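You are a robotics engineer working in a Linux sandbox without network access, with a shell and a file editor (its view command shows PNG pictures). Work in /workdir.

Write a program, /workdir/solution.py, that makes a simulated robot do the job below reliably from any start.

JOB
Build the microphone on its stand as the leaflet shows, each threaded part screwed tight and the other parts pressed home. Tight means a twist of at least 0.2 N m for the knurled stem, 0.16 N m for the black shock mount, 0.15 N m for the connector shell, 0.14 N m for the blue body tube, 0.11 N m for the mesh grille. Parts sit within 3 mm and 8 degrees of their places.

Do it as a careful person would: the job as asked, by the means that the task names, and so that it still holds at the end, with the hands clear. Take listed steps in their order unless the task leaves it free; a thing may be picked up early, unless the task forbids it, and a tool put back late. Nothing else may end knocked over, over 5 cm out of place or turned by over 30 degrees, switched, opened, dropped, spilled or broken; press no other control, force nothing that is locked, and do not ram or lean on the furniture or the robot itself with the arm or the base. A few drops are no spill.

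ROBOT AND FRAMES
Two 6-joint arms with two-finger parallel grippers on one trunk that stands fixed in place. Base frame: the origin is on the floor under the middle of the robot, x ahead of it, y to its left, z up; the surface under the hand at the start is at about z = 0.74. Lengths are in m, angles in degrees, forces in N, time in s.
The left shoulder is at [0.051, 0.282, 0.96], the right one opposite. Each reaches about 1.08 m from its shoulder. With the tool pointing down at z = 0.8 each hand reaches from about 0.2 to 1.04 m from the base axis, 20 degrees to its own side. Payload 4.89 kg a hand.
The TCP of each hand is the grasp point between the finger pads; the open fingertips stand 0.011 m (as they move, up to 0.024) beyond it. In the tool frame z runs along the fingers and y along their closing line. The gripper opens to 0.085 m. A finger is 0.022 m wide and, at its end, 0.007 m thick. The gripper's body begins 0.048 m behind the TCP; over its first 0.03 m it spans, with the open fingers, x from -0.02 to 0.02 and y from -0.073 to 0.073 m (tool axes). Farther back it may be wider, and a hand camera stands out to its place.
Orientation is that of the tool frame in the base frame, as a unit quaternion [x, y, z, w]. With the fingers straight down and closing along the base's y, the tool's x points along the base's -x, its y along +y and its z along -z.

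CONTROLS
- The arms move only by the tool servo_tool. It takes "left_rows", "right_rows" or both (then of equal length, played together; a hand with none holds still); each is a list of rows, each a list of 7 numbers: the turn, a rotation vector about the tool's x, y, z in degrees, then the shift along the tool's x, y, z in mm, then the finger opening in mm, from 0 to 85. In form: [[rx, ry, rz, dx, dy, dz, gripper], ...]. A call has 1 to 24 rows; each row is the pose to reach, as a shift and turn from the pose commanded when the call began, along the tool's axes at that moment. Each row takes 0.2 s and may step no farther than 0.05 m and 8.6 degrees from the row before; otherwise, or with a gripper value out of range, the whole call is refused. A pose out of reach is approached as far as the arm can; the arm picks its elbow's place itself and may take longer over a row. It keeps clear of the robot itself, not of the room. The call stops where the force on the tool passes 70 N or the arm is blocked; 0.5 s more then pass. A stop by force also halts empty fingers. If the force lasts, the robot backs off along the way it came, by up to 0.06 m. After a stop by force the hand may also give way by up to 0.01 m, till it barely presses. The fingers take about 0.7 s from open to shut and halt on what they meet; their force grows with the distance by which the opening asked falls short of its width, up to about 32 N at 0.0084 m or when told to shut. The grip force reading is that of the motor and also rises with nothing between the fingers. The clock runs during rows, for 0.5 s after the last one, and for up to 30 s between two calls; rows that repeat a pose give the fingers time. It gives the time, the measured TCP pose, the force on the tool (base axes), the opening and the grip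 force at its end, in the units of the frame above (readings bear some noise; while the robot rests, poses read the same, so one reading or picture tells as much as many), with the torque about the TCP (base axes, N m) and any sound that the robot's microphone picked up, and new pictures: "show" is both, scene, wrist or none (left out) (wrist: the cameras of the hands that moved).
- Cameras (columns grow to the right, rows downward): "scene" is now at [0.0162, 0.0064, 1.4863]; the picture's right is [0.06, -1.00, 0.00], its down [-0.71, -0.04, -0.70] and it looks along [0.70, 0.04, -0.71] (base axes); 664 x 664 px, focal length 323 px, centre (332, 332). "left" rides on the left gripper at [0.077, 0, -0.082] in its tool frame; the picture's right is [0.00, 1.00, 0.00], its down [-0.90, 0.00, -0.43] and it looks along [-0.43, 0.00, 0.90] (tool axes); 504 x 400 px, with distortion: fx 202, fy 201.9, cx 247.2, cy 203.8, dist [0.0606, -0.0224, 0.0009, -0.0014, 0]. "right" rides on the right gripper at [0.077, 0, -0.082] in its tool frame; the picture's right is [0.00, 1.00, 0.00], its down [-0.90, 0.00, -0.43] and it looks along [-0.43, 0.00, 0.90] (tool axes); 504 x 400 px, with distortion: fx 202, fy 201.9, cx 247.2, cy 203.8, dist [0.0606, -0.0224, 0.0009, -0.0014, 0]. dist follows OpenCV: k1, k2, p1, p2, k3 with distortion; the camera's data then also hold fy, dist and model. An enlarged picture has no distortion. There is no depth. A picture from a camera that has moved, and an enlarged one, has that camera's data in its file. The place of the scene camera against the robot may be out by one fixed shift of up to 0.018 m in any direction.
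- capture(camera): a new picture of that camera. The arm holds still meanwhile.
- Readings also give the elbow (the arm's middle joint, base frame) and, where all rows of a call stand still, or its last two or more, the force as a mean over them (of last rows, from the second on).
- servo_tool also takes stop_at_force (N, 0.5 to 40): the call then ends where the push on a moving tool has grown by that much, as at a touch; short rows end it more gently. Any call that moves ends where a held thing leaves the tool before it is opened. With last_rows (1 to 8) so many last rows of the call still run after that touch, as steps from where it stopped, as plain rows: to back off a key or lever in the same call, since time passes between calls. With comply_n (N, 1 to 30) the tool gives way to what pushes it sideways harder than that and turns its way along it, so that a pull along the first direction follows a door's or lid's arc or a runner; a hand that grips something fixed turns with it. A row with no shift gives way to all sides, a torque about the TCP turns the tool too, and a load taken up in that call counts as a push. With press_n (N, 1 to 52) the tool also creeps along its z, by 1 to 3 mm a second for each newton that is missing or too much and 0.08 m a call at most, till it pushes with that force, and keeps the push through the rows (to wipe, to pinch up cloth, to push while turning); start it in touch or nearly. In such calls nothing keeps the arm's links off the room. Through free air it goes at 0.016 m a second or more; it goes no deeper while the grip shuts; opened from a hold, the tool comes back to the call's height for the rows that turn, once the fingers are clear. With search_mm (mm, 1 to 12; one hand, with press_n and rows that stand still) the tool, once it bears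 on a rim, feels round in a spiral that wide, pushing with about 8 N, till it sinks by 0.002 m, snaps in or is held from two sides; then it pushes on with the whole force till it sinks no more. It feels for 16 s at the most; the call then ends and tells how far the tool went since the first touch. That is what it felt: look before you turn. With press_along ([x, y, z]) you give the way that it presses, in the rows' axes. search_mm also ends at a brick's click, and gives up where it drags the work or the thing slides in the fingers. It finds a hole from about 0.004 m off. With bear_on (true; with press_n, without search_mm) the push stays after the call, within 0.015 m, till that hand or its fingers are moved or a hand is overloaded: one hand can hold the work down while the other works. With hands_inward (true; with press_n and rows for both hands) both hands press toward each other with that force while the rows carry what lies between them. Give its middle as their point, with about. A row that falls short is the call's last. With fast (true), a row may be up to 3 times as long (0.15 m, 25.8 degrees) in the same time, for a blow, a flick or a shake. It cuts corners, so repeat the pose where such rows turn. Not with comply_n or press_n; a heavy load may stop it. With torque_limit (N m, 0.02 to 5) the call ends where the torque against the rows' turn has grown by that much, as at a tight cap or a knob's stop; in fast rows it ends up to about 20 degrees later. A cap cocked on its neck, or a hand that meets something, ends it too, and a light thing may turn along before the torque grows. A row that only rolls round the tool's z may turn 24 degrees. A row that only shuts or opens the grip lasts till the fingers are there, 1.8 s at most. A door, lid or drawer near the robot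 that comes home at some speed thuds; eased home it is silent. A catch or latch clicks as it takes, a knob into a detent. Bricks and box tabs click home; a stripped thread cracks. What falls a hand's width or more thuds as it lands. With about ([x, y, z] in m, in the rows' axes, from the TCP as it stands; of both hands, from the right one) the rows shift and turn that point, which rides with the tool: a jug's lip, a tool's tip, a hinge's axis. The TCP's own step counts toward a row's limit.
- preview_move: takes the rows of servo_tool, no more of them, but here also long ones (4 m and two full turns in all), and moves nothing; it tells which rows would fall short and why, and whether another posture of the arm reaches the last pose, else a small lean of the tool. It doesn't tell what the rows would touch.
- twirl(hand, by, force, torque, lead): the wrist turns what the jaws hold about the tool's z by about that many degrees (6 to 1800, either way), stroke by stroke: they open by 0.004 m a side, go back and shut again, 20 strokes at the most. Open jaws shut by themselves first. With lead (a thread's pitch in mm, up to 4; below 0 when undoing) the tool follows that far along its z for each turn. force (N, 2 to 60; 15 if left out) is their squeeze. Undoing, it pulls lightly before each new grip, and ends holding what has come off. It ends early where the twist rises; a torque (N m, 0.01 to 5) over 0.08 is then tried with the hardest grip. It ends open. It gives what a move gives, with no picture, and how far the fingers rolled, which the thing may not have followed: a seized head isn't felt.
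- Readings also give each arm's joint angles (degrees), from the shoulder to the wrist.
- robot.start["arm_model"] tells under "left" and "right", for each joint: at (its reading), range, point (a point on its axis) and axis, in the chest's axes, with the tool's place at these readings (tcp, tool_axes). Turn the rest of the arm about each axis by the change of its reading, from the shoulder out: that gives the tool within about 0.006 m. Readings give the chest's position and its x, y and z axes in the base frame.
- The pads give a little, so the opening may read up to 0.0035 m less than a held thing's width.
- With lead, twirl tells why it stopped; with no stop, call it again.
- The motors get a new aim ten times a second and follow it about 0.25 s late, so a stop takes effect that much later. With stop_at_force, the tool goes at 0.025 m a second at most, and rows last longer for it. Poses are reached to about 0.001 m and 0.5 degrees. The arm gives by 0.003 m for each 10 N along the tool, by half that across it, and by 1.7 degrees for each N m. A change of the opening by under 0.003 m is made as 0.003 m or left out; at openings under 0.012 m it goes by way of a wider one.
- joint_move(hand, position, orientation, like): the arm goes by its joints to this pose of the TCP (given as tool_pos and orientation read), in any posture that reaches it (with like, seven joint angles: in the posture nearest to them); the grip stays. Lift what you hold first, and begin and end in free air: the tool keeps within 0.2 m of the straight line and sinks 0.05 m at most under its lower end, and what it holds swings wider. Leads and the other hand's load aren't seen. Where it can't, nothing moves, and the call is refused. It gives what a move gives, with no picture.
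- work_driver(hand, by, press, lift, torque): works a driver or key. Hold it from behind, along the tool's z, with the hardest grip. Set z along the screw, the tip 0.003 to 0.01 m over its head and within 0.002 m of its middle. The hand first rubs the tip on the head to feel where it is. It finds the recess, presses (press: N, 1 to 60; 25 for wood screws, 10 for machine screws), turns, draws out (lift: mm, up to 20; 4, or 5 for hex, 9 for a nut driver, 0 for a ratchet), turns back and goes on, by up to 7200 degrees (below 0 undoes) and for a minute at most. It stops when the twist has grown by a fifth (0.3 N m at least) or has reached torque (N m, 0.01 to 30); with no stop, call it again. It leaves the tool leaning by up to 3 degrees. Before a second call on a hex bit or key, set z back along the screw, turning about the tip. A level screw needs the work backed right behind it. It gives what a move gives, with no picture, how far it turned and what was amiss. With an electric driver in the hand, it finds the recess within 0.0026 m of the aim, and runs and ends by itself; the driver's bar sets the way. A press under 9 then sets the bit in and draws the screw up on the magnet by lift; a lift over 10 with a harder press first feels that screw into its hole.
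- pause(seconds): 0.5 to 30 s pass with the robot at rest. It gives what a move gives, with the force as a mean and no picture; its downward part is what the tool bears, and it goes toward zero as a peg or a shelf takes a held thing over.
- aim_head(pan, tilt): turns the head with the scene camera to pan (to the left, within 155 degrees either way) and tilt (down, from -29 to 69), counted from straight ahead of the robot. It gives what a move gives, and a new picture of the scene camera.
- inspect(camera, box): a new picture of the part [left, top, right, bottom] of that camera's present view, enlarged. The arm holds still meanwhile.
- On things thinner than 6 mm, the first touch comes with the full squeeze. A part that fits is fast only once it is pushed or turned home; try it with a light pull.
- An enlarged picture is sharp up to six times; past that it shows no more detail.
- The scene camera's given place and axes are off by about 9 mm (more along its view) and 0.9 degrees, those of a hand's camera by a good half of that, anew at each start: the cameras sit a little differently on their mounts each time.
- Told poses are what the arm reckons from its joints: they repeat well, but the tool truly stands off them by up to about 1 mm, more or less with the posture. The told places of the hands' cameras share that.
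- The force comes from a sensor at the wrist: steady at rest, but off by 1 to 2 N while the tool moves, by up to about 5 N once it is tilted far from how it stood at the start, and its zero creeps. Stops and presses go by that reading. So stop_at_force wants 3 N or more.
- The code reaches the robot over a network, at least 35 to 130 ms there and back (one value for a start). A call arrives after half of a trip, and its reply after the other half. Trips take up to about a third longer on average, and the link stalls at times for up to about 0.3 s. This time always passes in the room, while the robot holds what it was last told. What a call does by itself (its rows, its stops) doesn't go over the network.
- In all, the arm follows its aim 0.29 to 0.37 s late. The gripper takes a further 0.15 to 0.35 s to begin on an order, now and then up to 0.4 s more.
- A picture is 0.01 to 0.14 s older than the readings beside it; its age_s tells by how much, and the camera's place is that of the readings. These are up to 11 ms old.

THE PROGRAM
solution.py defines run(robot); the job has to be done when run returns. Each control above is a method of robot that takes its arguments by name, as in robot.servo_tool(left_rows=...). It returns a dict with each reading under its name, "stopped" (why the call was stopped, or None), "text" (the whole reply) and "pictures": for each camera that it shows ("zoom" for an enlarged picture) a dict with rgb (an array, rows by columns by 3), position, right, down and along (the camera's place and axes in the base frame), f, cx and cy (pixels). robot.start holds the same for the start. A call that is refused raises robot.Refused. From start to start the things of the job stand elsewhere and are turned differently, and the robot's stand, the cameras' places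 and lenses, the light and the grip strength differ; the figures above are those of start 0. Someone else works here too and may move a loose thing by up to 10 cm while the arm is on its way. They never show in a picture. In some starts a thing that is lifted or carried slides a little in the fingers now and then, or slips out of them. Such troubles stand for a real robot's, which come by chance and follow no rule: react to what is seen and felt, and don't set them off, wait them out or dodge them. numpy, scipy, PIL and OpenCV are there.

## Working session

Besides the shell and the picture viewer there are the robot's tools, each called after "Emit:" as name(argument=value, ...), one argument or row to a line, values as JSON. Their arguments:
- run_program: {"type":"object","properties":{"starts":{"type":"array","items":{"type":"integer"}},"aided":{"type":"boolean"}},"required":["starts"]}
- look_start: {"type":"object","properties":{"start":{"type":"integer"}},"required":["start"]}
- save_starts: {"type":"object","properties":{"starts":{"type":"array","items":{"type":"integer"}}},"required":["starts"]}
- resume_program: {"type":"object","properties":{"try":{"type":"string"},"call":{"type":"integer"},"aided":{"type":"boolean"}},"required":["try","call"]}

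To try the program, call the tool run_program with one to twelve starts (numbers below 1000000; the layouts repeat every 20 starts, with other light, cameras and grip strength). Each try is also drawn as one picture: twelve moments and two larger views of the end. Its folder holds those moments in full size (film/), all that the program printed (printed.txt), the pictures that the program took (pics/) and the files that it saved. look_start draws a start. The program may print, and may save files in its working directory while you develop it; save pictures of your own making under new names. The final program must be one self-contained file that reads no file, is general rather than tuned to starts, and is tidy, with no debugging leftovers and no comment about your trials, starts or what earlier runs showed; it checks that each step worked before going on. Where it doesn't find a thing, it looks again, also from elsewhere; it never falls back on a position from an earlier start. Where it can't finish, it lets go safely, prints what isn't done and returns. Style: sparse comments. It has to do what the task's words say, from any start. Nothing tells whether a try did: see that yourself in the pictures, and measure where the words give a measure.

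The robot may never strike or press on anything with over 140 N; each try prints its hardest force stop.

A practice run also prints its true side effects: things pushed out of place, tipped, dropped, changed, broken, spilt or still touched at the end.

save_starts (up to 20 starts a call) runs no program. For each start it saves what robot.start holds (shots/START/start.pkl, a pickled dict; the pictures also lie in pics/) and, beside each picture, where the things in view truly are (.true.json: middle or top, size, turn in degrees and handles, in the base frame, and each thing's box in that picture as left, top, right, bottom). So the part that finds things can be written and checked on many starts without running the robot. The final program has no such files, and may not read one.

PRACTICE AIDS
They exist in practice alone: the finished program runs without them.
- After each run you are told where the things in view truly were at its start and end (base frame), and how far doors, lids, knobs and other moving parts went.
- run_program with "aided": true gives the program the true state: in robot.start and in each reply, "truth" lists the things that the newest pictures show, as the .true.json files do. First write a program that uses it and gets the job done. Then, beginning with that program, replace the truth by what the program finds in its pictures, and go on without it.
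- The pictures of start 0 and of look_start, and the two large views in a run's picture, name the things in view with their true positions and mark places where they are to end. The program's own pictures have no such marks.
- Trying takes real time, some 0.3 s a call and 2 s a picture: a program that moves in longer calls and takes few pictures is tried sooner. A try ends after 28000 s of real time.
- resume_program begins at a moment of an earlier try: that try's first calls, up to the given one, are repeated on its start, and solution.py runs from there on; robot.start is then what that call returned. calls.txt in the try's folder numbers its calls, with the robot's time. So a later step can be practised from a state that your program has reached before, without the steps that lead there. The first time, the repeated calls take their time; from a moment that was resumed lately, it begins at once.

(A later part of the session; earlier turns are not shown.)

```bash
cd /workdir; cat src/h_plan.py
```

```text
# ---------------------------------------------------------------- choosing grasps and places

# The ways to hold a part: the line along which the fingers close (None: any way across its axis),
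# the width there, and the heights at which they may touch, in mm.
GRIPS = {
    "damper": [(None, 42, (4.6,))],
    "stem": [(None, 26, (14, 21)), (EZ, 38, (19,))],
    "mount": [(None, 55, (26,))],
    "shell": [(None, 48, (20,))],
    "transformer": [(None, 34, (9,))],
    "circuit board": [(EX, 30, (24, 34, 44)), (EY, 2, (43,)), (EZ, 49, (24.5,))],
    "tube": [(None, 47.8, (25, 40, 55, 70))],
    "deck": [(None, 22, (14,)), (None, 44, (7,))],
    "capsule": [(EX, 32, (26,)), (EY, 9, (26,)), (EZ, 42, (21,)),
                *((turn(EY, angle) @ EX, 32, (26,)) for angle in (-40, -20, 20, 40))],
    "grille": [(None, 50.3, (22, 36, 50, 62)), (EZ, 71.5, (35.75,))],
    POP: [(EX, 9.5, (115, 140))],
}

# Where on the pad the part may lie: to the side and behind the fingertip in mm, and the cost of that.
PADS = [(0, 14, 0), (0, 8, 0.3), (0, 4, 0.8), (6, 5, 1), (-6, 5, 1), (8.5, 2.5, 1.6), (-8.5, 2.5, 1.6)]
APPROACH = 0.045
STEEPEST = 72
GOOD = 5

Grasp = namedtuple("Grasp", "T width opening cost")
Move = namedtuple("Move", "cost hand thing grasp goal")


def grasps(thing):
    """Batches of tool poses in the thing's frame that leave it untouched but for the pads, with their costs."""
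    for line, width, heights in GRIPS[thing.name]:
        lines = turn(EZ, np.arange(0, 360, 15.0))[:, 0] if line is None else [line, -line]
        R = np.concatenate([swing(EY, y) @ turn(EY, np.arange(0, 360, 10.0)) for y in lines])
        R = R[angle_between(R[:, :, 2] @ rot(thing.T).T, -EZ) < STEEPEST]
        for height in heights:
            for x, depth, cost in PADS:
                T = pose(EZ * height * MM - R @ [x * MM, 0, fingertip(width * MM) - depth * MM], R)
                balls = np.vstack([finger_balls((width + 3) * MM), hand_balls(width * MM)])
                free = (thing.distance(apply(T, balls[:, :3])) - balls[:, 3]).min(axis=-1) > 0.5 * MM
                slant = np.abs(axis_of(thing.T @ T[free], 1)[:, 2])
                yield T[free], width * MM, cost + 4 * slant + abs(height * MM - thing.middle[2]) / 0.03 + (line is EZ)


def grasps_from_above(thing):
    joint = next(joint for joint in JOINTS if joint.name == thing.name)
    # The round parts have sixteen flat sides. Held by two of them, they don't spin in the fingers.
    spins = np.arange(11.25, 360, 22.5) if joint.line is None else np.array([0, 180.0])
    T = pose(EZ * (joint.tips * MM + fingertip(joint.width * MM)), turn(EZ, spins) @ DOWN)
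    return [(T, joint.width * MM, 0)]


def seating_grasps(thing):
    """The grasps by which a part can go straight to its seat. The pop screen can't stand, so it may also be lying."""
    if thing.tilt < 20:
        return grasps_from_above(thing)
    batches = grasps(thing) if thing.name == POP else []
    return [(T[ok], width, costs[ok] + lean_cost(T[ok])) for T, width, costs in batches
            for ok in [(angle_between(axis_of(T), -EZ) < 65) & (axis_of(T, 0)[:, 2] < 0)]]


def passable(hand, poses, width, spare, ignore, margin=12 * MM):
    """Which of the tool poses the hand can go to, grip at and rise from."""
    ok, opening = np.arange(len(poses)), min(width + spare, WIDEST)
    for move, gape in ((poses, opening), (poses, width), (poses @ pose([0, 0, -APPROACH]), opening),
                       (poses @ pose([0, 0, -APPROACH / 2]), opening), (shifted(poses, EZ * 0.03), width),
                       (shifted(poses, EZ * 0.065), width)):
        if len(ok):
            ok = ok[hand.clearance(move[ok], gape, ignore, margin) > 0]
    return ok


def lean_cost(T):
    return (angle_between(axis_of(T), -EZ) / 45) ** 2


def feasible(hand, thing, batches, ignore=()):
    """The grasps that the hand can take the thing by, the best first."""
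    found = []
    for T, width, costs in batches:
        tools, left = thing.T @ T, np.arange(len(T))
        costs = costs + lean_cost(tools) + 0.2 * hand.effort(tools) + 2 * hand.distrust(tools)
        for spare, margin, dearer in ((0.006, 2 * MM, 3), (0.006, 12 * MM, 1), (0.012, 12 * MM, 0)):
            ok = left[passable(hand, tools[left], width, spare, (thing, *ignore), margin)]
            found += [Grasp(T[i], width, min(width + spare, WIDEST), costs[i] + dearer) for i in ok]
            left = ok
    best = {grasp.T.tobytes(): grasp for grasp in found}
    return sorted(best.values(), key=lambda grasp: grasp.cost)


def free_spots(world, thing, count=10):
    """Places on the board with room for a hand all round, near the thing and the stand, and their costs."""
    spots = apply(world.bench.T, grid(*(BOARD_HALF - 0.035 - thing.reach / 2), 0.02))
    room = np.min([world.distance(spots + EZ * z, (thing,)) - radius
                   for z, radius in ((0.01, 0.045 + thing.reach / 2), (0.1, 0.1), (0.2, 0.14))], axis=0)
    costs = 25 * np.maximum(-room, 0) + norm(spots - thing.centre()) + 0.5 * norm(spots - pos(world.stack.T))
    costs[world.distance(spots + EZ * 0.01, (thing,)) < thing.reach + 0.008] = np.inf
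    chosen = []
    while len(chosen) < count and np.isfinite(costs.min()):
        chosen.append((spots[costs.argmin()], costs.min()))
        costs[norm(spots - chosen[-1][0]) < 0.07] = np.inf
    return chosen


def fit_to_rest(rest, options):
    """Those of the grasps with which a thing can be set down in a pose, the best first."""
    usable = [grasp._replace(cost=grasp.cost + lean_cost(rest @ grasp.T)) for grasp in options
              if angle_between(axis_of(rest @ grasp.T), -EZ) < STEEPEST
              and apply(rest @ grasp.T, finger_corners(grasp.width))[:, 2].min() > 0.7 * MM]
    balls = {width: hand_balls(width + 0.012) for width in {grasp.width for grasp in usable}}
    usable = [grasp for grasp in usable
              if np.all(apply(rest @ grasp.T, balls[grasp.width][:, :3])[:, 2] > balls[grasp.width][:, 3] + 3 * MM)]
    return sorted(usable, key=lambda grasp: grasp.cost)


def goals_for(world, thing, tilt):
    """Poses to put a thing down in, and their costs, which are high where it couldn't be taken on from there."""
    rests, spots, now = thing.resting(tilt, np.arange(0, 360, 20)), free_spots(world, thing), thing.T
    goals = np.array([shifted(rest, spot) for spot, _ in spots for rest in rests]).reshape(-1, 4, 4)
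    thing.T = rests[0]
    onward = [Grasp(T, width, width, cost) for batch, width, costs in (grasps if tilt else grasps_from_above)(thing)
              for T, cost in zip(batch, np.broadcast_to(costs, len(batch)))]
    thing.T = now
    if tilt:
        onward = fit_to_rest(thing.resting(0, [0])[0], fit_to_rest(rests[0], onward))
    prospects = np.full(len(goals), 9.0)
    for grasp in onward[:12] if tilt else onward[::len(onward) // 2]:
        for hand in world.hands:
            left = np.flatnonzero(prospects > grasp.cost - onward[0].cost)
            ok = passable(hand, goals[left] @ grasp.T, grasp.width, 0.02, (thing,), 0.02)
            prospects[left[ok]] = grasp.cost - onward[0].cost
    return goals, prospects + np.repeat([cost for _, cost in spots], len(rests))


def plan_move(hand, thing, options, goals, costs):
    """The best way to bring a thing to one of the goals with one of the grasps."""
    best = None
    ranked = fit_to_rest(shifted(goals[0], -EZ * BOARD), options) if len(goals) else []
    for grasp in ranked[:10] + ranked[10:130:4]:
        left = np.flatnonzero(grasp.cost + costs < (best.cost - 0.3 if best else np.inf))
        ok = left[passable(hand, goals[left] @ grasp.T, grasp.width, 0.012, (thing,))]
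        if len(ok):
            turns = np.abs(hand.chain.inverse(goals[ok] @ grasp.T)[0] - hand.chain.inverse(thing.T @ grasp.T)[0])
            i = ok[np.argmin(costs[ok] + turns.max(axis=-1) / 360 + hand.distrust(goals[ok] @ grasp.T))]
            best = Move(grasp.cost + costs[i], hand, thing, grasp, goals[i])
    return best


def best_move(world, thing):
    """The best way to stand a thing up at a free spot, or else to lay it where it can be stood up."""
    options = [(hand, feasible(hand, thing, grasps(thing))) for hand in world.hands_for(thing.centre(), thing.seen_by)]
    lying, moves = [tilt for tilt in STANCES[thing.name] if abs(tilt - 90) < 10 and thing.tilt > 45], []
    for tilt in [0] * (thing.name != POP) + lying if any(found for _, found in options) else []:
        goals, costs = goals_for(world, thing, tilt)
        costs += (3.5 + 3 * thing.moves) * bool(tilt)
        moves += [plan_move(hand, thing, found, goals, costs + 0.5 * rank) for rank, (hand, found) in enumerate(options)]
        if any(move and move.cost < GOOD for move in moves):
            break
    return min(filter(None, moves), key=lambda move: move.cost, default=None)


def clearing_move(world, point, spare):
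    """A move that takes one of the parts nearest to a point away from it."""
    loose = [thing for thing in world.known((spare, world.stack)) if thing.name != POP]
    for thing in sorted(loose, key=lambda thing: norm(thing.centre() - point) - thing.reach + 0.05 * thing.moves)[:3]:
        if norm(thing.centre() - point) - thing.reach < 0.16 and (move := best_move(world, thing)):
            return move
    return None


def freeing_move(world, part):
    """A move of the part itself, or of a neighbour if that makes it much easier."""
    move = best_move(world, part)
    if move is None or move.cost > 2 * GOOD:
        other = clearing_move(world, part.centre(), part)
        if other and move:
            T, other.thing.T = other.thing.T, None
            after, other.thing.T = best_move(world, part), T
            other = other if after and after.cost < move.cost - 2 else None
        move = other or move
    return move
```

```bash
cd /workdir; cat src/i_job.py
```

```text
# ---------------------------------------------------------------- the job

SQUEEZE = 0.011
LEAD = 1.0
STROKE = 120


class Job:
    def __init__(self, robot):
        self.world, self.todo = World(robot), list(JOINTS)

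    def do(self):
        self.world.begin()
        while self.todo:
            self.insist(self.todo[0])
            self.todo.pop(0)

    def insist(self, joint):
        for attempt in range(9):
            try:
                if attempt:
                    self.let_go(keep=POP)
                    self.world.survey()
                self.secure()
                return self.build_in(joint)
            except Exception as trouble:
                print(f"{joint.name}: {trouble}")
            if len(self.world.things[joint.name].refuted) > 4:
                raise Trouble(f"the {joint.name} can't be found")
        raise Trouble(f"the {joint.name} would not go in")

    def secure(self):
        """Moves the parts that lie so near the board's edge that they could fall."""
        world = self.world
        for thing in sorted(world.known(), key=world.runway):
            for _ in range(4):
                if not thing.moves and world.runway(thing) < 0.03 and (move := best_move(world, thing)):
                    self.carry_out(move)

    def seat(self, joint, height=None):
        aside = -SOCKET if joint.name == POP else 0
        return self.world.stack.T @ pose(np.array([0, aside, joint.seat if height is None else height]) * MM)

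    def over_seat(self, joint, T):
        """How far a pose of the part lies beside its seat, and above it."""
        offset = pos(T) - pos(self.seat(joint))
        return norm(offset[:2]), offset[2]

    def build_in(self, joint):
        world, part = self.world, self.world.things[joint.name]
        if world.stack.T is None:
            raise Trouble("the foot is nowhere to be seen")
        if hand := next((hand for hand in world.hands if hand.held is part), None):
            world.sight_foot(hand.other)
            hand.other.park()
        else:
            hand, grasp = self.prepare(joint, part)
            self.take(hand, part, grasp)
        beside, above = self.over_seat(joint, hand.pose @ hand.hold)
        snapped = False
        if beside > 3 * MM or above > (joint.inside - joint.seat) * MM:
            self.lift(hand)
            snapped = self.mate(hand, joint)
        sure = self.screw(hand, joint) if joint.twist else self.push_home(hand, joint) or snapped
        self.release(hand, part, self.seat(joint, joint.rest))
        self.verify(hand, joint, part, (4 if sure else 2) * MM)
        world.stack.add(part.name, inv(world.stack.T) @ self.seat(joint))
        del world.things[part.name]

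    def prepare(self, joint, part):
        """Gets the part to stand where it can be taken from above; returns the hand and the grasp."""
        world, turned = self.world, not joint.keyed
        for _ in range(24):
            if part.T is None:
                part.T = self.seat(joint, joint.rest)
            hand, grasp = self.from_above(joint, part)
            if hand is None and part.seen_by is None:
                self.sight_part(world.hands_for(part.centre())[0], part)
            elif hand is None:
                self.carry_out(self.next_move(joint, part))
            elif not turned:
                world.sight_foot(hand)
                turned, world.stack.seen_by = True, None
            elif world.stack.seen_by is not hand:
                point = pos(self.seat(joint, joint.rim))
                world.sight_stack(hand, world.look(hand, point, 0.05))
            elif part.seen_by is not hand:
                self.sight_part(hand, part)
            else:
                return hand, grasp
        raise Trouble(f"the {part.name} can't be got ready")

    def sight_part(self, hand, part):
        if self.world.on_stack(part) or (part.name == POP and part.tilt < 20):
            self.sight_upright(hand, part)
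        else:
            self.world.sight(hand, part)

    def sight_upright(self, hand, part):
        """Measures a part that sticks in something."""
        world, others = self.world, self.world.placed(part)
        top = part.hull[:, 2].max()
        radius = min(part.reach, 0.05)
        point = apply(part.T, EZ[None] * max(top - radius, top / 2))[0]
        views = world.look(hand, point, radius + 0.025, 2, 0.05 + min(radius, top / 2), part)
        start, found = part.T, []
        for aside, lean in ((0, FIXED), (8, 3))[not world.on_stack(part):]:
            shifts = np.concatenate([grid(aside * MM, aside * MM, 2 * MM) + EZ * z * MM for z in range(-8, 13, 2)])
            search(views, part, start[None], shifts, 2 * MM, others, grain=int(part.reach / radius * 12))
            for span in (4 * MM, 2 * MM, MM):
                match = fit(views, part, [0.5 + aside / 3] * 2 + [3, lean, lean, 3], span, others)
            found.append((np.mean(match) + 0.1 * (aside == 0), part.T))
        match, part.T = max(found, key=lambda find: find[0])
        if match < 0.3:
            part.lose()
        part.seen_by = hand

    def top_grasps(self, part):
        ignore = (self.world.stack,) * bool(self.world.on_stack(part))
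        for hand in self.world.hands_for(part.centre(), part.seen_by):
            yield from ((hand, grasp) for grasp in feasible(hand, part, seating_grasps(part), ignore))

    def from_above(self, joint, part):
        """A hand and an upright grasp that serve both to take the part and to set it in."""
        seats = part.T[None] if self.world.on_stack(part) and joint.twist else None
        return next(((hand, grasp) for hand, grasp in self.top_grasps(part)
                     if self.seat_for(hand, joint, inv(grasp.T), seats) is not None), (None, None))

    def next_move(self, joint, part):
        """The next move toward building a part in: of the part itself, or of another that is in the way."""
        world, move = self.world, None
        if any(self.top_grasps(part)):
            move = clearing_move(world, pos(self.seat(joint)), part)
        move = move or freeing_move(world, part)
        if move is None:
            raise Trouble(f"no hand can get at the {part.name}")
        return move

    def seat_for(self, hand, joint, hold, seats=None):
        """The part's seat, turned so that the hand has the most room there."""
        if seats is None:
            seats = self.seat(joint) @ pose(R=turn(EZ, np.arange(0, 360, 180.0 if joint.keyed else 15.0)))
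        tools, ignore = seats @ inv(hold), (self.world.things[joint.name], self.world.stack)[:1 + (joint.name != POP)]
        moves = [shifted(tools, EZ * rise) for rise in (0, 0.04, 0.09)]
        moves += [tools @ pose(R=turn(EZ, roll)) for roll in range(20, STROKE + 21, 30) if joint.twist]
        held, hand.held = hand.held, None
        room = np.min([hand.clearance(T, min(joint.width * MM + 0.02, WIDEST), ignore) for T in moves], axis=0)
        room[np.abs(hand.chain.inverse(moves[-1])[0] - hand.chain.inverse(tools)[0]).max(axis=-1) > 180] = 0
        hand.held = held
        costs = hand.effort(tools) + hand.distrust(tools) - 200 * np.minimum(room, 0.012)
        return seats[np.where(room > 0, costs, np.inf).argmin()] if room.max() > 0 else None

    def take(self, hand, part, grasp):
        T = part.T @ grasp.T
        hand.travel(T @ pose([0, 0, -APPROACH]), grasp.opening)
        hand.settle(hand.aim)
        part.seen_by = None
        if hand.feel(T, 4 * MM) and gap(hand.pose, T)[0] > 2.5 * MM:
            hand.fail(f"something is in the way of the fingers at the {part.name}")
        hand.rest()
        hold = squared(inv(hand.pose) @ part.T, inv(grasp.T), part)
        hand.grip(grasp.width - SQUEEZE)
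        if not -6 * MM < hand.width - grasp.width < 2.5 * MM:
            hand.fail(f"the fingers did not get hold of the {part.name}")
        view, T = self.hold_view(hand, part, hold), hand.pose @ hold
        shifts = np.outer(np.arange(-14, 15) * MM, unit(np.cross(axis_of(hand.pose, 1), EZ)))
        scores = rate(view, part, T[None], shifts, MM, view.blockers + self.world.placed(part), 16)[0]
        if scores.max() > scores[norm(shifts) < 3.5 * MM].max() + 0.15:
            raise Trouble(f"the {part.name} has moved")
        hand.held, hand.hold, part.T = part, hold, None
        hand.imprint, hand.down = view.imprint(part, T), -EZ @ rot(hand.pose)

    def lift(self, hand):
        if hand.feel(shifted(hand.aim, EZ * 0.03), 3 * MM, 12):
            hand.fail(f"the {hand.held.name} doesn't come free")

    @staticmethod
    def hold_view(hand, part, hold):
        return hand.picture(part.centre(hand.pose @ hold), min(part.reach + 0.015, 0.06))

    def check_hold(self, hand, touched=False):
        """Takes note if the part has slid in the fingers, or turned after a touch; tells by what angle it turned."""
        if len(hand.imprint[0]) < 30:
            return 0
        view, down = self.hold_view(hand, hand.held, hand.hold), -EZ @ rot(hand.pose)
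        ways = unit(np.linspace(hand.down, down, 1 + 2 * (angle_between(hand.down, down) > 15)) * [1, 0, 1])
        slides = (np.arange(-10, 41)[:, None, None] * 0.4 * MM * ways).reshape(-1, 3)
        angles = 2.4 * np.sinh(np.linspace(-3, 3, 41)) if touched else np.zeros(1)
        pads = pose([0, 0, fingertip(hand.width) - 0.01])
        turned = pads @ pose(R=turn(EY, angles)) @ inv(pads) @ hand.hold
        scores = np.array([view.likeness(hand.imprint, hand.pose @ shifted(T, slides)) for T in turned])
        scores -= 0.05 * np.tanh(2 * np.abs(angles))[:, None] + 0.002 * np.abs(angles)[:, None]
        scores -= 0.03 * np.tanh(norm(slides) / MM) + 0.003 * norm(slides) / MM
        i, j = np.unravel_index(scores.argmax(), scores.shape)
        hand.hold, hand.down = shifted(turned[i], slides[j]), down
        if not touched:
            hand.imprint = view.imprint(hand.held, hand.pose @ hand.hold)
        return abs(angles[i])

    def check_stack(self, hand):
        """Makes sure, with the part over it, that the stand hasn't been moved."""
        stack, T = self.world.stack, self.world.stack.T
        view = hand.picture(pos(T) + EZ * 0.03, 0.11)
        others = self.world.placed(stack) + hand.held.placed(hand.pose @ hand.hold)
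        before = fit([view], stack, [FIXED] * 6, MM, others)[0]
        search([view], stack, T[None], grid(0.03, 0.03, 2 * MM), 2 * MM, others, grain=30)
        match = fit([view], stack, [3, 3, FIXED, FIXED, FIXED, 1], 3 * MM, others)[0]
        moved, stack.T = gap(stack.T, T)[0], T
        if max(before, match) < 0.2 or (moved > 2.5 * MM and match > before + 0.08):
            raise Trouble("the stand has been moved")

    def carry_out(self, move):
        """Moves a thing as planned, or first has a close look at it, after which the plan may change."""
        hand, thing = move.hand, move.thing
        if thing.seen_by is not hand:
            return self.world.sight(hand, thing)
        thing.moves += abs(thing.tilt - angle_between(axis_of(move.goal), EZ)) < 45
        self.take(hand, thing, move.grasp)
        self.lift(hand)
        self.put_down(hand, move.goal)

    def put_down(self, hand, goal):
        hand.travel(shifted(goal @ inv(hand.hold), EZ * 0.025))
        self.check_hold(hand)
        T = goal @ inv(hand.hold)
        hand.line(shifted(T, EZ * 0.02))
        if not hand.feel(shifted(T, EZ * 3 * MM), 3 * MM):
            hand.feel(shifted(T, -EZ * 4 * MM), 0.7 * MM, 4)
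        self.release(hand, hand.held, goal)

    def release(self, hand, part, T):
        hand.held = None
        hand.grip(max(hand.opening, hand.width + 0.012 * (hand.opening < hand.width - MM)))
        hand.rest(0.8)
        part.T, part.seen_by = T, None
        hand.line(hand.aim @ pose([0, 0, -APPROACH]), 0.008)

    def mate(self, hand, joint):
        """Brings the held part over its seat and feels for the way in: touch, rise, shift a little, touch again.

        Tells whether the part has snapped home already."""
        seat = self.seat_for(hand, joint, hand.hold)
        if seat is None:
            raise Trouble("the hand has no room over the stand")
        rim, depth = shifted(seat, EZ * (joint.rim - joint.seat) * MM), (joint.rim - joint.inside) * MM

        def over(offset):
            return shifted(rim @ inv(hand.hold), offset)

        def where():
            return pos(hand.pose @ hand.hold) - pos(rim)

        def check():
            if self.check_hold(hand, touched=True) > 3:
                raise Trouble("the part has turned in the fingers")

        if joint.name == POP:
            self.see_blade(hand, over(EZ * 0.025), -axis_of(self.world.stack.T, 1))
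            hand.travel(over(EZ * 0.025))
        else:
            hand.travel(over(EZ * (BOARD + self.world.stack.hull[:, 2].max() - pos(rim)[2] + 0.02)))
            self.check_stack(hand)
            self.check_hold(hand)
        if hand.feel(over(EZ * 0.014), 4 * MM):
            raise Trouble("the part met something above its place")
        hand.settle(over(EZ * 0.012))
        hand.rest()
        bias, field = where() * [1, 1, 0], grid(4 * MM, 4 * MM, 0.1 * MM)
        belief = 1 / (1 + (norm(field) / (0.8 * MM)) ** 2) ** 2
        hand.feel(over(EZ * 3 * MM - bias), 2 * MM)
        for count in range(45):
            if where()[2] > (4.5 if count == 0 else 1.2) * MM:
                check()
            if where()[2] > 4.5 * MM:
                raise Trouble("the part met something above its place")
            guess = field[ndimage.gaussian_filter(belief.reshape(81, 81), 3).argmax()]
            T = over(guess - bias + EZ * (1.5 * MM + max(where()[2], 0) * (count > 0)))
            hand.servo([shifted(hand.aim, EZ * max(0, pos(T)[2] - pos(hand.aim)[2])),
                        shifted(T, np.array([1.5, -1.5, 1]) * MM), T])
            hand.touch(-EZ * (where()[2] + depth + 1.5 * MM), 0.3 * MM, 3.5)
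            landed = where()
            if landed[2] > -depth and joint.nudge and hand.press(joint.nudge * (1 + count / 40)):
                return True
            if where()[2] < -depth:
                check()
            if where()[2] < -depth:
                return False
            bias += (landed - guess) * [1, 1, 0] / (count + 2)
            away = norm((field - landed)[:, :2]) / MM
            belief *= 1 - 0.9 / (1 + np.exp(np.minimum((away - 0.4) / 0.05, 50)))
            if landed[2] < -2.2 * MM:
                belief *= 0.1 + np.exp(-(away / 0.7) ** 2)
        hand.fail("the part found no way in")

    def see_blade(self, hand, T, outward):
        """Measures the far end of the pop screen against the foot, from a pose beside it."""
        poses = shifted(T, 0.075 * turn(EZ, np.array([0, 40, -40, 80, -80])) @ outward)
        hand.travel(poses[np.minimum(hand.clearance(poses), 0.015).argmax()])
        self.check_stack(hand)
        self.check_hold(hand)
        stack, held = self.world.stack, hand.pose @ hand.hold
        blade, foot = Thing("blade"), Thing("foot")
        others = stack.placed()[len(foot.pieces):] + hand.held.placed(held)[len(blade.pieces):]
        roll = FIXED if from_top(hand.hold) else 6
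        for thing, start, point, radius, play, spin in ((blade, held, pos(held) + EZ * 0.02, 0.03, 6, roll),
                                                        (foot, stack.T, pos(stack.T) + 0.05 * outward, 0.07, 2, FIXED)):
            views, starts = [hand.picture(point, radius)], start @ pose(R=turn(EZ, np.arange(-3, 4) * spin))
            search(views, thing, starts, grid(play * MM, play * MM, MM), MM, others, grain=50)
            for span in (2 * MM, MM):
                match = fit(views, thing, [play, play, FIXED, FIXED, FIXED, spin], span, others)[0]
            thing.T = thing.T if match > 0.3 else start
        hand.hold = inv(hand.pose) @ shifted(blade.T, pos(stack.T) - pos(foot.T))

    def above_seat(self, hand, joint):
        return self.over_seat(joint, hand.pose @ hand.hold)[1]

    def push_home(self, hand, joint):
        """Tells whether the part was heard to snap in."""
        hand.feel(shifted(hand.aim, -EZ * max(self.above_seat(hand, joint) + MM, MM)), MM)
        snapped = hand.heard("snap")
        for force in (joint.push, joint.push + 8):
            snapped |= hand.press(force, 10)
            if snapped or self.above_seat(hand, joint) < 0.5 * MM:
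                break
        return snapped

    def screw(self, hand, joint):
        """Runs the thread down and tightens it; tells whether it took as many turns as it should."""
        hand.feel(shifted(hand.aim, -EZ * max(self.above_seat(hand, joint) - MM, MM)), 0.7 * MM, 4)
        slid = pos(hand.hold)[2] - joint.tips * MM - fingertip(joint.width * MM)
        part, start, hand.held, turned, firm = hand.held, rot(hand.pose), None, 0, 0
        part.T = self.seat(joint, joint.rest)
        for stroke in range(7):
            rolled, resisted = hand.twirl(STROKE, LEAD)
            self.roll_back(hand, start, max(slid, 0) * (stroke == 0))
            turned += rolled
            if resisted:
                break
        for _ in range(20):
            # A quick stroke springs back from the thread's end, so the last strokes are slow ones.
            slow = resisted
            rolled, resisted = self.stroke(hand, joint, *((1, joint.twist) if slow else (4, 0.16)))
            turned += rolled
            firm = firm + (1 + slow) * resisted if slow or resisted else 0
            if slow and firm >= 4:
                return turned > 800
        raise Trouble("the thread did not get tight")

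    @staticmethod
    def roll_back(hand, R, sink=0.0):
        T = pose(pos(hand.aim) - EZ * sink, R)
        hand.servo(between(hand.aim, T, int(gap(hand.aim, T)[1] / 8) + 1))

    def stroke(self, hand, joint, step, torque):
        """Turns with the hardest grip; returns the angle turned and whether the torque was reached."""
        start, opening = rot(hand.aim), hand.opening
        hand.grip(joint.width * MM - SQUEEZE)
        reached = hand.servo(hand.aim @ pose(R=turn(EZ, np.arange(1, 25.0) * step)), torque_limit=torque)
        rolled = norm(rotvec(start.T @ rot(hand.aim)))
        hand.grip(opening)
        self.roll_back(hand, start)
        return rolled, reached

    def verify(self, hand, joint, part, tolerance):
        part.T = self.seat(joint)
        self.sight_upright(hand, part)
        beside, above = self.over_seat(joint, part.T)
        if beside > 3 * MM or not -4 * MM < above < tolerance or part.tilt > 5:
            raise Trouble(f"it sits {beside / MM:.1f} mm beside and {above / MM:.1f} mm above its place")
        self.world.stack.seen_by = None

    def let_go(self, keep=None):
        """Puts down what a hand holds and gets the fingers clear."""
        for hand in self.world.hands:
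            if hand.held is None:
                if gap(hand.aim, hand.home)[0] > 0.01 and hand.clearance(hand.aim[None])[0] < 0.01:
                    hand.grip(hand.width + 0.008)
                    hand.feel(hand.aim @ pose([0, 0, -APPROACH]), 4 * MM, 10)
            elif hand.feel(shifted(hand.aim, EZ * 0.03), 3 * MM, 12):
                self.release(hand, hand.held, hand.pose @ hand.hold)
            elif hand.held.name != keep:
                self.put_down(hand, self.resting_place(hand))

    def resting_place(self, hand):
        part, grasp = hand.held, Grasp(inv(hand.hold), hand.width, hand.width + 0.012, 0)
        if part.name == POP and from_top(hand.hold):
            return self.world.holder()
        part.T, hand.held = hand.pose @ hand.hold, None
        moves = [plan_move(hand, part, [grasp], *goals_for(self.world, part, tilt))
                 for tilt in [0] * (part.name != POP) + list(STANCES[part.name])]
        hand.held, part.T = part, None
        if not any(moves):
            raise Trouble(f"there is no place to put the {part.name} down")
        return next(filter(None, moves)).goal


def from_top(hold):
    return angle_between(axis_of(hold), -EZ) < 20


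def squared(hold, planned, part):
    """The part's pose in the hand once the pads have centred it."""
    if len(GRIPS[part.name]) and GRIPS[part.name][0][0] is None and abs(axis_of(planned)[1]) < 0.5:
        R = swing(axis_of(hold), axis_of(hold) * [1, 0, 1]) @ rot(hold)
    else:
        line = EY @ rot(planned)
        R = swing(rot(hold) @ line, EY) @ rot(hold)
    contact = apply(inv(planned), np.array([[0, 0, fingertip(0.03) - 0.008]]))[0]
    p = apply(hold, contact[None])[0] * [1, 0, 1]
    return pose(p - R @ contact, R)


def run(robot):
    job = Job(robot)
    try:
        job.do()
    except Exception as trouble:
        print(f"Stopped: {trouble}. Not built in: {', '.join(joint.name for joint in job.todo)}.")
    try:
        job.let_go()
        for hand in job.world.hands:
            hand.park()
    except Exception as trouble:
        print(f"The hands are not clear: {trouble}.")
```

```bash
cd /workdir; cat dev/wrap.py dev/t_run.py dev/t_9.py dev/t_all.py dev/vt.py
```

```text
"""Development wrapper: logs what the job does, against the truth where aided."""
import sys,os,time,pickle,functools,traceback; sys.path.insert(0,'/workdir/dev')
import full
from full import *
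from mock import named
from vt import draw
np.set_printoptions(precision=2,suppress=True,linewidth=220)
S=type('S',(),dict(n=0,truth={},t=0,depth=0,job=None,pic=0,verbose=False,stop=None,troubles=0,limit=4,holds=[]))
LOG=open('log.txt','w')
def say(*a): print('%4d %5.0f'%(S.n,S.t),*a,flush=True,file=LOG)
class Spy:
    def __init__(s,robot): s._r=robot; s.start=robot.start; s.Refused=robot.Refused
    def __getattr__(s,k):
        def f(**kw):
            if S.troubles>S.limit or S.n>2600: say('GUARD'); raise SystemExit
            r=getattr(s._r,k)(**kw); S.n+=1; S.t=r.get('t',S.t)
            if k=='inspect': S.pic=r['pictures']['zoom']
            if 'truth' in r and r.get('pictures'): S.truth.update(named(r['truth']))
            extra=[l[:90] for l in r['text'].split('\n') if l.startswith(('heard','fingers rolled','sound'))]
            h=kw.get('hand') or ('left' if 'left_rows' in kw else 'right')
            if k=='twirl' and not r['stopped']: S.tw=getattr(S,'tw',[])+[r['fingers rolled']]
            elif k=='twirl': say(' . twirl',sum(getattr(S,'tw',[])),'+',r['fingers rolled'],r['stopped'][:18],'z%.1f'%((r[h+'_tool_pos'][2]-BOARD)/MM),'j6',r[h+'_joint angles'][6],'w%.1f'%(r[h+'_width']/MM)); S.tw=[]
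            elif r.get('stopped') and not ('stop_at_force' in kw or 'torque_limit' in kw): say(' . STOP',r['stopped'][:150],r[h+'_force'])
            elif extra or kw.get('press_n',0)>2 or 'torque_limit' in kw:
                say(' .',k[:5],{a:b for a,b in kw.items() if a in('press_n','torque_limit')} or '',extra or '',(r['stopped'] or '')[:18],'z%.1f'%((r[h+'_tool_pos'][2]-BOARD)/MM),'F',r[h+'_force'],'tz',r[h+'_wrist_torque'][2],'j6',r[h+'_joint angles'][6],'w%.1f'%(r[h+'_width']/MM))
            return r
        return f
def err(th,T=None):
    T=th.T if T is None else T
    t=S.truth.get(th.name)
    if T is None: return 'lost'
    if not t: return ''
    c=pos(T) if th.name=='foot' else th.centre(T); d=(c-t['centre'])/MM
    if th.name=='foot': return 'err %s yaw %.1f'%(d[:2],wrap(heading(axis_of(T,0))-t['yaw']))
    return 'err %s tilt %.0f/%.0f'%(d,angle_between(axis_of(T),EZ),t['tilt'])+(' yaw %.1f'%wrap(heading(axis_of(T,0))-t['yaw'],180) if th.name in('transformer','circuit board','capsule','pop screen') else '')
def hook(cls,name,before=None,after=None):
    f=getattr(cls,name)
    @functools.wraps(f)
    def g(*a,**k):
        if before: before(*a,**k)
        try: r=f(*a,**k)
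        except Trouble as e:
            if not hasattr(e,'told'): say('!! in',name,e,[f.name for f in traceback.extract_tb(e.__traceback__)[1:] if f.name!='g'])
            e.told=1; S.troubles+=name=='build_in' or name=='secure'; raise
        except Exception as e:
            if not hasattr(e,'told'): say('!! BUG',traceback.format_exc()); S.troubles+=1
            e.told=1; raise
        if after: after(r,*a,**k)
        return r
    setattr(cls,name,g)
last={}
def _fit(r,views,thing,*a,**k):
    last['fit']=(r,views,thing,thing.T)
    if len(views)==1 and a[1:2]==(MM,) and a[0][0]>1: say('  ',thing.name,shot('blade'))
hook(full,'fit',after=_fit)
def shot(tag):
    r,views,th,T=last['fit']; keep=th.T; th.T=T
    cv2.imwrite('o%04d_%s.jpg'%(S.n,tag.replace(' ','')),np.hstack([draw(v,[th]) for v in views])[...,::-1]); th.T=keep
    return 'm%s'%r
def _rating(r,*a,**k): last['rating']=last.get('rating',[])[-3:]+[r]
hook(World,'rating',after=_rating)
hook(World,'calibrate',after=lambda r,w,h:say('calibrated',h.name,pos(h.eye.fix)/MM,rotvec(rot(h.eye.fix)),shot('cal'),err(w.stack),'mat',h.eye.mat))
hook(World,'find_rest',after=lambda r,w,t:[say('  ',th.name,err(th)) for th in w.things.values() if th.T is None or th.name in S.truth and th.name!='foot' and norm((th.centre()-S.truth[th.name]['centre'])[:2])>.004] and 0 or say('surveyed; missing',[t.name for t in w.missing()]))
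def _find(r,w,views,th,tilts,places):
    if r[1] is not None and (r[0]<.9 or len(views)==1): say('  find',th.name,len(views),'%.2f'%r[0],err(th,r[1]))
hook(World,'find',after=_find)
hook(World,'sight',after=lambda r,w,h,th:say('sight',h.name,th.name,shot('sight'+th.name),np.array(last['rating'][-2:]),err(th)))
hook(World,'sight_stack',after=lambda r,w,h,*a:say('stack',h.name,shot('stack'),err(w.stack)))
hook(World,'sight_foot',after=lambda r,w,h,*a:say('foot',h.name,err(w.stack)))
hook(Job,'sight_upright',after=lambda r,j,h,th:say('upright',th.name,shot('up'+th.name),err(th),'over seat',np.array(j.over_seat(j.todo[0],th.T))/MM))
def _save(j,joint):
    say('=====',joint.name,'cpu %.0f'%time.process_time()); w=j.world; hs=w.hands; keep=(w.robot,[h.reply for h in hs])
    w.robot=None
    for h in hs: h.robot=None; h.reply={k:v for k,v in h.reply.items() if k!='pictures'}
    pickle.dump(j,open('job_%s_%d.pkl'%(joint.name.replace(' ',''),S.n),'wb'))
    w.robot=keep[0]
    for h in hs: h.robot=keep[0]
    if S.stop==joint.name: raise SystemExit
hook(Job,'insist',before=_save)
hook(Job,'build_in'); hook(Job,'secure'); hook(Job,'let_go'); hook(World,'survey'); hook(World,'begin')
hook(Job,'carry_out',before=lambda j,m:m.thing.seen_by is m.hand and say('shift',m.thing.name,m.hand.name,'cost %.1f'%m.cost,'lean %.0f->%.0f'%(angle_between(axis_of(m.thing.T@m.grasp.T),-EZ),angle_between(axis_of(m.goal@m.grasp.T),-EZ)),'tilt %.0f'%angle_between(axis_of(m.goal),EZ),'w%.0f'%(m.grasp.width/MM),'to',pos(m.goal)[:2]))
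def dump(h,kind,**k):
    p={a:b for a,b in S.pic.items() if a!='rgb'}; p['png']=cv2.imencode('.jpg',S.pic['rgb'],[1,97])[1]
    S.holds.append(dict(k,kind=kind,n=S.n,pic=p,tool=h.pose,hold=h.hold,width=h.width,fix=h.eye.fix,mat=h.eye.mat,name=h.held.name,truth=S.truth.get(h.held.name)))
    pickle.dump(S.holds,open('holds.pkl','wb'))
hook(Job,'take',after=lambda r,j,h,p,g:(say('took',p.name,'w%.1f'%(h.width/MM),'f',h.read('finger_force'),'marks',len(h.imprint[0]),err(p,h.pose@h.hold)),dump(h,'take')))
hook(View,'likeness',after=lambda r,*a:last.update(like=last['like']+[r]))
def _held(r,j,h,**k):
    b=last['hold']; p=h.held; L=np.array(last['like']); dump(h,'check',before=b)
    d=(p.centre(h.hold)-p.centre(b))/MM
    if len(L): say('  SLID' if r or norm(d)>.1 else '  hold','%.2f/%.2f'%(L[len(L)//2,10*L.shape[1]//51],L.max()),*([d,r] if r or norm(d)>.1 else []),err(p,h.pose@h.hold))
hook(Job,'check_hold',before=lambda j,h,**k:last.update(hold=h.hold,like=[]),after=_held)
def _tight(r,j,h,joint,*a):
    if S.truth and S.verbose: h.robot.capture(camera=h.name); say('   yaws',[(k,S.truth[k]['yaw']) for k in ('foot','stem','mount','shell','tube','grille') if k in S.truth and (k==joint.name or k not in j.world.things or k=='foot')])
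hook(Job,'stroke',after=_tight)
hook(Job,'check_stack',after=lambda r,j,h:say('  hover',shot('hover'),(pos(last['fit'][3])-pos(j.world.stack.T))/MM))
hook(Job,'see_blade',after=lambda r,j,h,*a:say('  blade',(pos(h.hold)-pos(last['hold']))/MM,err(h.held,h.pose@h.hold)))
def _touch(r,h,way,step,force=4):
    if force==3.5 and h.held: j=S.job; say('  hop',(pos(h.pose@h.hold)-pos(j.seat(j.todo[0],j.todo[0].rim)))/MM,'S' if r else '',h.read('force'))
hook(Hand,'touch',after=_touch)
hook(Hand,'fail',before=lambda h,why:'short' in why and say(h.reply['text'][:900],'\naim',pos(h.aim)/MM,h.chain.inverse(h.aim)))
def run(robot,resume=None,stop=None,verbose=False,limit=4):
    spy=Spy(robot); S.stop,S.verbose,S.limit=stop,verbose,limit
    if resume:
        import glob; f=glob.glob('/workdir/runs/%s*/job_%s_*.pkl'%resume)[0]; S.n=int(f[:-4].split('_')[-1])
        st=pickle.load(open('/workdir/shots/0/start.pkl','rb')); spy.start={**st,**robot.start,'pictures':st['pictures']}
        j=pickle.load(open(f,'rb')); j.world.robot=spy; j.todo=[J for J in JOINTS if J.name in [t[0] for t in j.todo]]
        for h in j.world.hands: h.robot=spy
        S.job=j; World.begin=lambda s:0; Job.__init__=lambda s,r:(s.__dict__.update(j.__dict__),setattr(S,'job',s))[0]
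    else: hook(Job,'do',before=lambda j:setattr(S,'job',j))
    try: full.run(spy)
    except SystemExit: pass
    except Exception: traceback.print_exc(file=sys.stdout)
    say('end cpu %.0f'%time.process_time()); print('left:',[j.name for j in S.job.todo],S.n,'calls')
"""Helpers to replay pictures of a run offline."""
from mock import *
def job(run,name):
    return pickle.load(open(glob.glob(f'/workdir/runs/{run}/job_{name}_*.pkl')[0],'rb'))
def pic(run,n,eye):
    f=f'/workdir/runs/{run}/pics/{n:03d}_zoom'; p=json.load(open(f+'.json')); p['rgb']=cv2.imread(f+'.png')[...,::-1]
    if 'f' not in p: p['f']=p['focal_px']
    v=View(p,eye); tool=v.told@inv(CAMERA); v.blockers=[(piece,tool) for piece in finger_pieces(.085)]; return v
def zooms(run):
    L=[l.split() for l in open(f'/workdir/runs/{run}/calls.txt')]
    ins=[int(l[0]) for l in L if l and l[0].isdigit() and l[3]=='inspect']
    z=sorted(int(f.split('/')[-1].split('_')[0]) for f in glob.glob(f'/workdir/runs/{run}/pics/*_zoom.png'))
    return dict(zip(ins[-len(z):],z))
from t_run import *
def tile(run,n,eye):
    v=pic(run,n,eye); v.blockers=[]; return v
if __name__=='__main__':
  run='058_start9'; j=job(run,'damper'); W=j.world
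  for base in (6,101):
    tiles=[tile(run,n,W.scene) for n in range(base,base+6)]
    st=W.things['stem']; st.T=None; p=np.array([.453,.341,BOARD]); v=facing_view(tiles,p)
    places=W.places(); places=places[norm(places-p)<.05]
    starts=st.stances((90,),12); sc=rate(v,st,starts,places,STEP,loose=True).max(0); k=sc.argmax(); print('coarse',sc[k],(places[k]-p)/MM)
    r=W.locate([v],st,(90,),p,.006); print('stem rating',r,(st.centre()-p)/MM,'match',fit([v],st,[FIXED]*6,MM),'plain',v.evidence(st,st.T,2,STILL,[],16),'loose',v.evidence(st,st.T,2,STILL,[],16,True),v.pixel(p)/MM)
    a=draw(v,[st]); st.T=None
    pop=W.things[POP]; print('pop',pop.T is None,W.still_there(tiles,pop) if pop.T is not None else '')
    pop.T=W.holder(); view,others=facing_view(tiles,pop.centre()),W.placed(pop); print([view is t for t in tiles])
    search([view], pop, pop.T[None], grid(0.016, 0.016, 2 * MM), 2 * MM, others); m=fit([view], pop, FLAT, 4 * MM, others)
    print('holder',(pos(pop.T)-pos(W.holder()))/MM,m,W.rating([view],pop,m),'plain',view.evidence(pop,pop.T,2,STILL,others,16))
    b=draw(view,[pop])
  cv2.imwrite('/tmp/a.png',np.hstack([a,b])[...,::-1])
from t_crop import *
from mock import Mock
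import full
log=[]
_loc=World.locate
def loc(w,views,th,tilts,place,half):
    r=_loc(w,views,th,tilts,place,half); log.append((th.name,r,th.centre(),tilts[0]==STANCES[th.name][0])); return r
World.locate=loc
_rate=full.rate
def rt(view,thing,starts,places,step,*a,**k):
    s=_rate(view,thing,starts,places,step,*a,**k)
    if k.get('loose') and len(places) and T.get(thing.name) and abs(angle_between(axis_of(starts[0]),EZ)-STANCES[thing.name][0])<1:
        ok=norm((places-T[thing.name]['centre'])[:,:2])<.008
        if ok.any(): co[thing.name]=max(co.get(thing.name,-9),s[:,ok].max())
    return s
full.rate=rt
for s in map(int,sys.argv[1:]):
    V,T,b,f,pop=cached(s); W=World(Mock(s%20)); W.bench.T=b.T; t0=time.time(); log.clear(); co={}
    W.find_in_holder(V[1:]); pr=W.rating([facing_view(V[1:],pop.centre())],pop,[0]) if 0 else 0
    W.stack.T=W.find(V[1:],W.stack,(0,),W.places())[1]
    W.find_all(V[1:],W.places(),SURE); out=[]
    for n,th in W.things.items():
        if not T.get(n): out.append(n[:4]+'?'); continue
        mine=[(r,norm((c-T[n]['centre'])[:2])<.012,k) for m,r,c,k in log if m==n]
        good=[(r,i) for i,(r,ok,k) in enumerate(mine) if ok and k]; bad=max([r for r,ok,k in mine if not ok],default=-1)
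        state='' if th.T is not None and norm((th.centre()-T[n]['centre'])[:2])<.03 else 'WRONG' if th.T is not None else 'miss' if th.hint is None else 'hint' if norm((th.hint-T[n]['centre'])[:2])<.02 else 'badhint'
        if n=='pop screen': out.append('pop'+state); continue
        out.append('%s %s%s c%.1f%s'%(n[:4],'%.2f#%d'%max(good) if good else '-','/%.2f'%bad if bad>-1 else '',co.get(n,-9),' '+state.upper() if state else ''))
    print(s,' | '.join(out),'%.0fs'%(time.time()-t0),flush=True)
import sys,pickle,time,glob,json; sys.path.insert(0,'/workdir/dev')
from full import *
np.set_printoptions(precision=3,suppress=True,linewidth=200)
OLD={'circuit board':'pcb','pop screen':'pop','bench':'board'}
SETS=(100,102,107,201,203,204,205,206,208,209,211,214,217)
def load(s):
    L,T=pickle.load(open(f'/workdir/data/{s}.pkl','rb'))
    for p in L: p['rgb']=cv2.imdecode(p['png'],1)
    return L,{n:T.get(OLD.get(n,n)) for n in PIECES}
def fingers(tool,width):
    half,tip=width/2/MM,fingertip(width)/MM
    return [(Box('black',(26,18,70),(0,s*(half+8),tip-34)),tool) for s in (-1,1)]
def draw(view,models,others=(),gain=1.6,zoom=1):
    raw=getattr(view,'raw',view.rgb)
    im=np.clip(255*(raw/255.)**(1/gain),0,255).astype(np.uint8)
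    im=cv2.resize(im,None,fx=zoom,fy=zoom,interpolation=cv2.INTER_CUBIC)
    for m in models:
        if m.T is None: continue
        px=view.pixel(m.centre()); P,n,_=view.edges(m,m.T,max(5*px/zoom,m.reach/100),view.blockers+list(others))
        for u in view.project(P):
            u=(u+.5)*zoom-.5
            if np.abs(u).max()<5000: cv2.circle(im,tuple(np.round(u*16).astype(int)),10,(255,255,0),-1,cv2.LINE_AA,4)
    return im
def sheet(ims,cols,out='/tmp/m1.png'):
    h=max(i.shape[0] for i in ims); w=max(i.shape[1] for i in ims); rows=-(-len(ims)//cols)
    W=np.zeros((rows*h,cols*w,3),np.uint8)
    for k,i in enumerate(ims): W[k//cols*h:k//cols*h+i.shape[0],k%cols*w:k%cols*w+i.shape[1]]=i
    cv2.imwrite(out,W[...,::-1])
def mkview(p,eye):
    v=View(p,eye,fingers(p['tool'],p['width']) if p.get('tool') is not None else ()); v.raw=p['rgb']; return v
```

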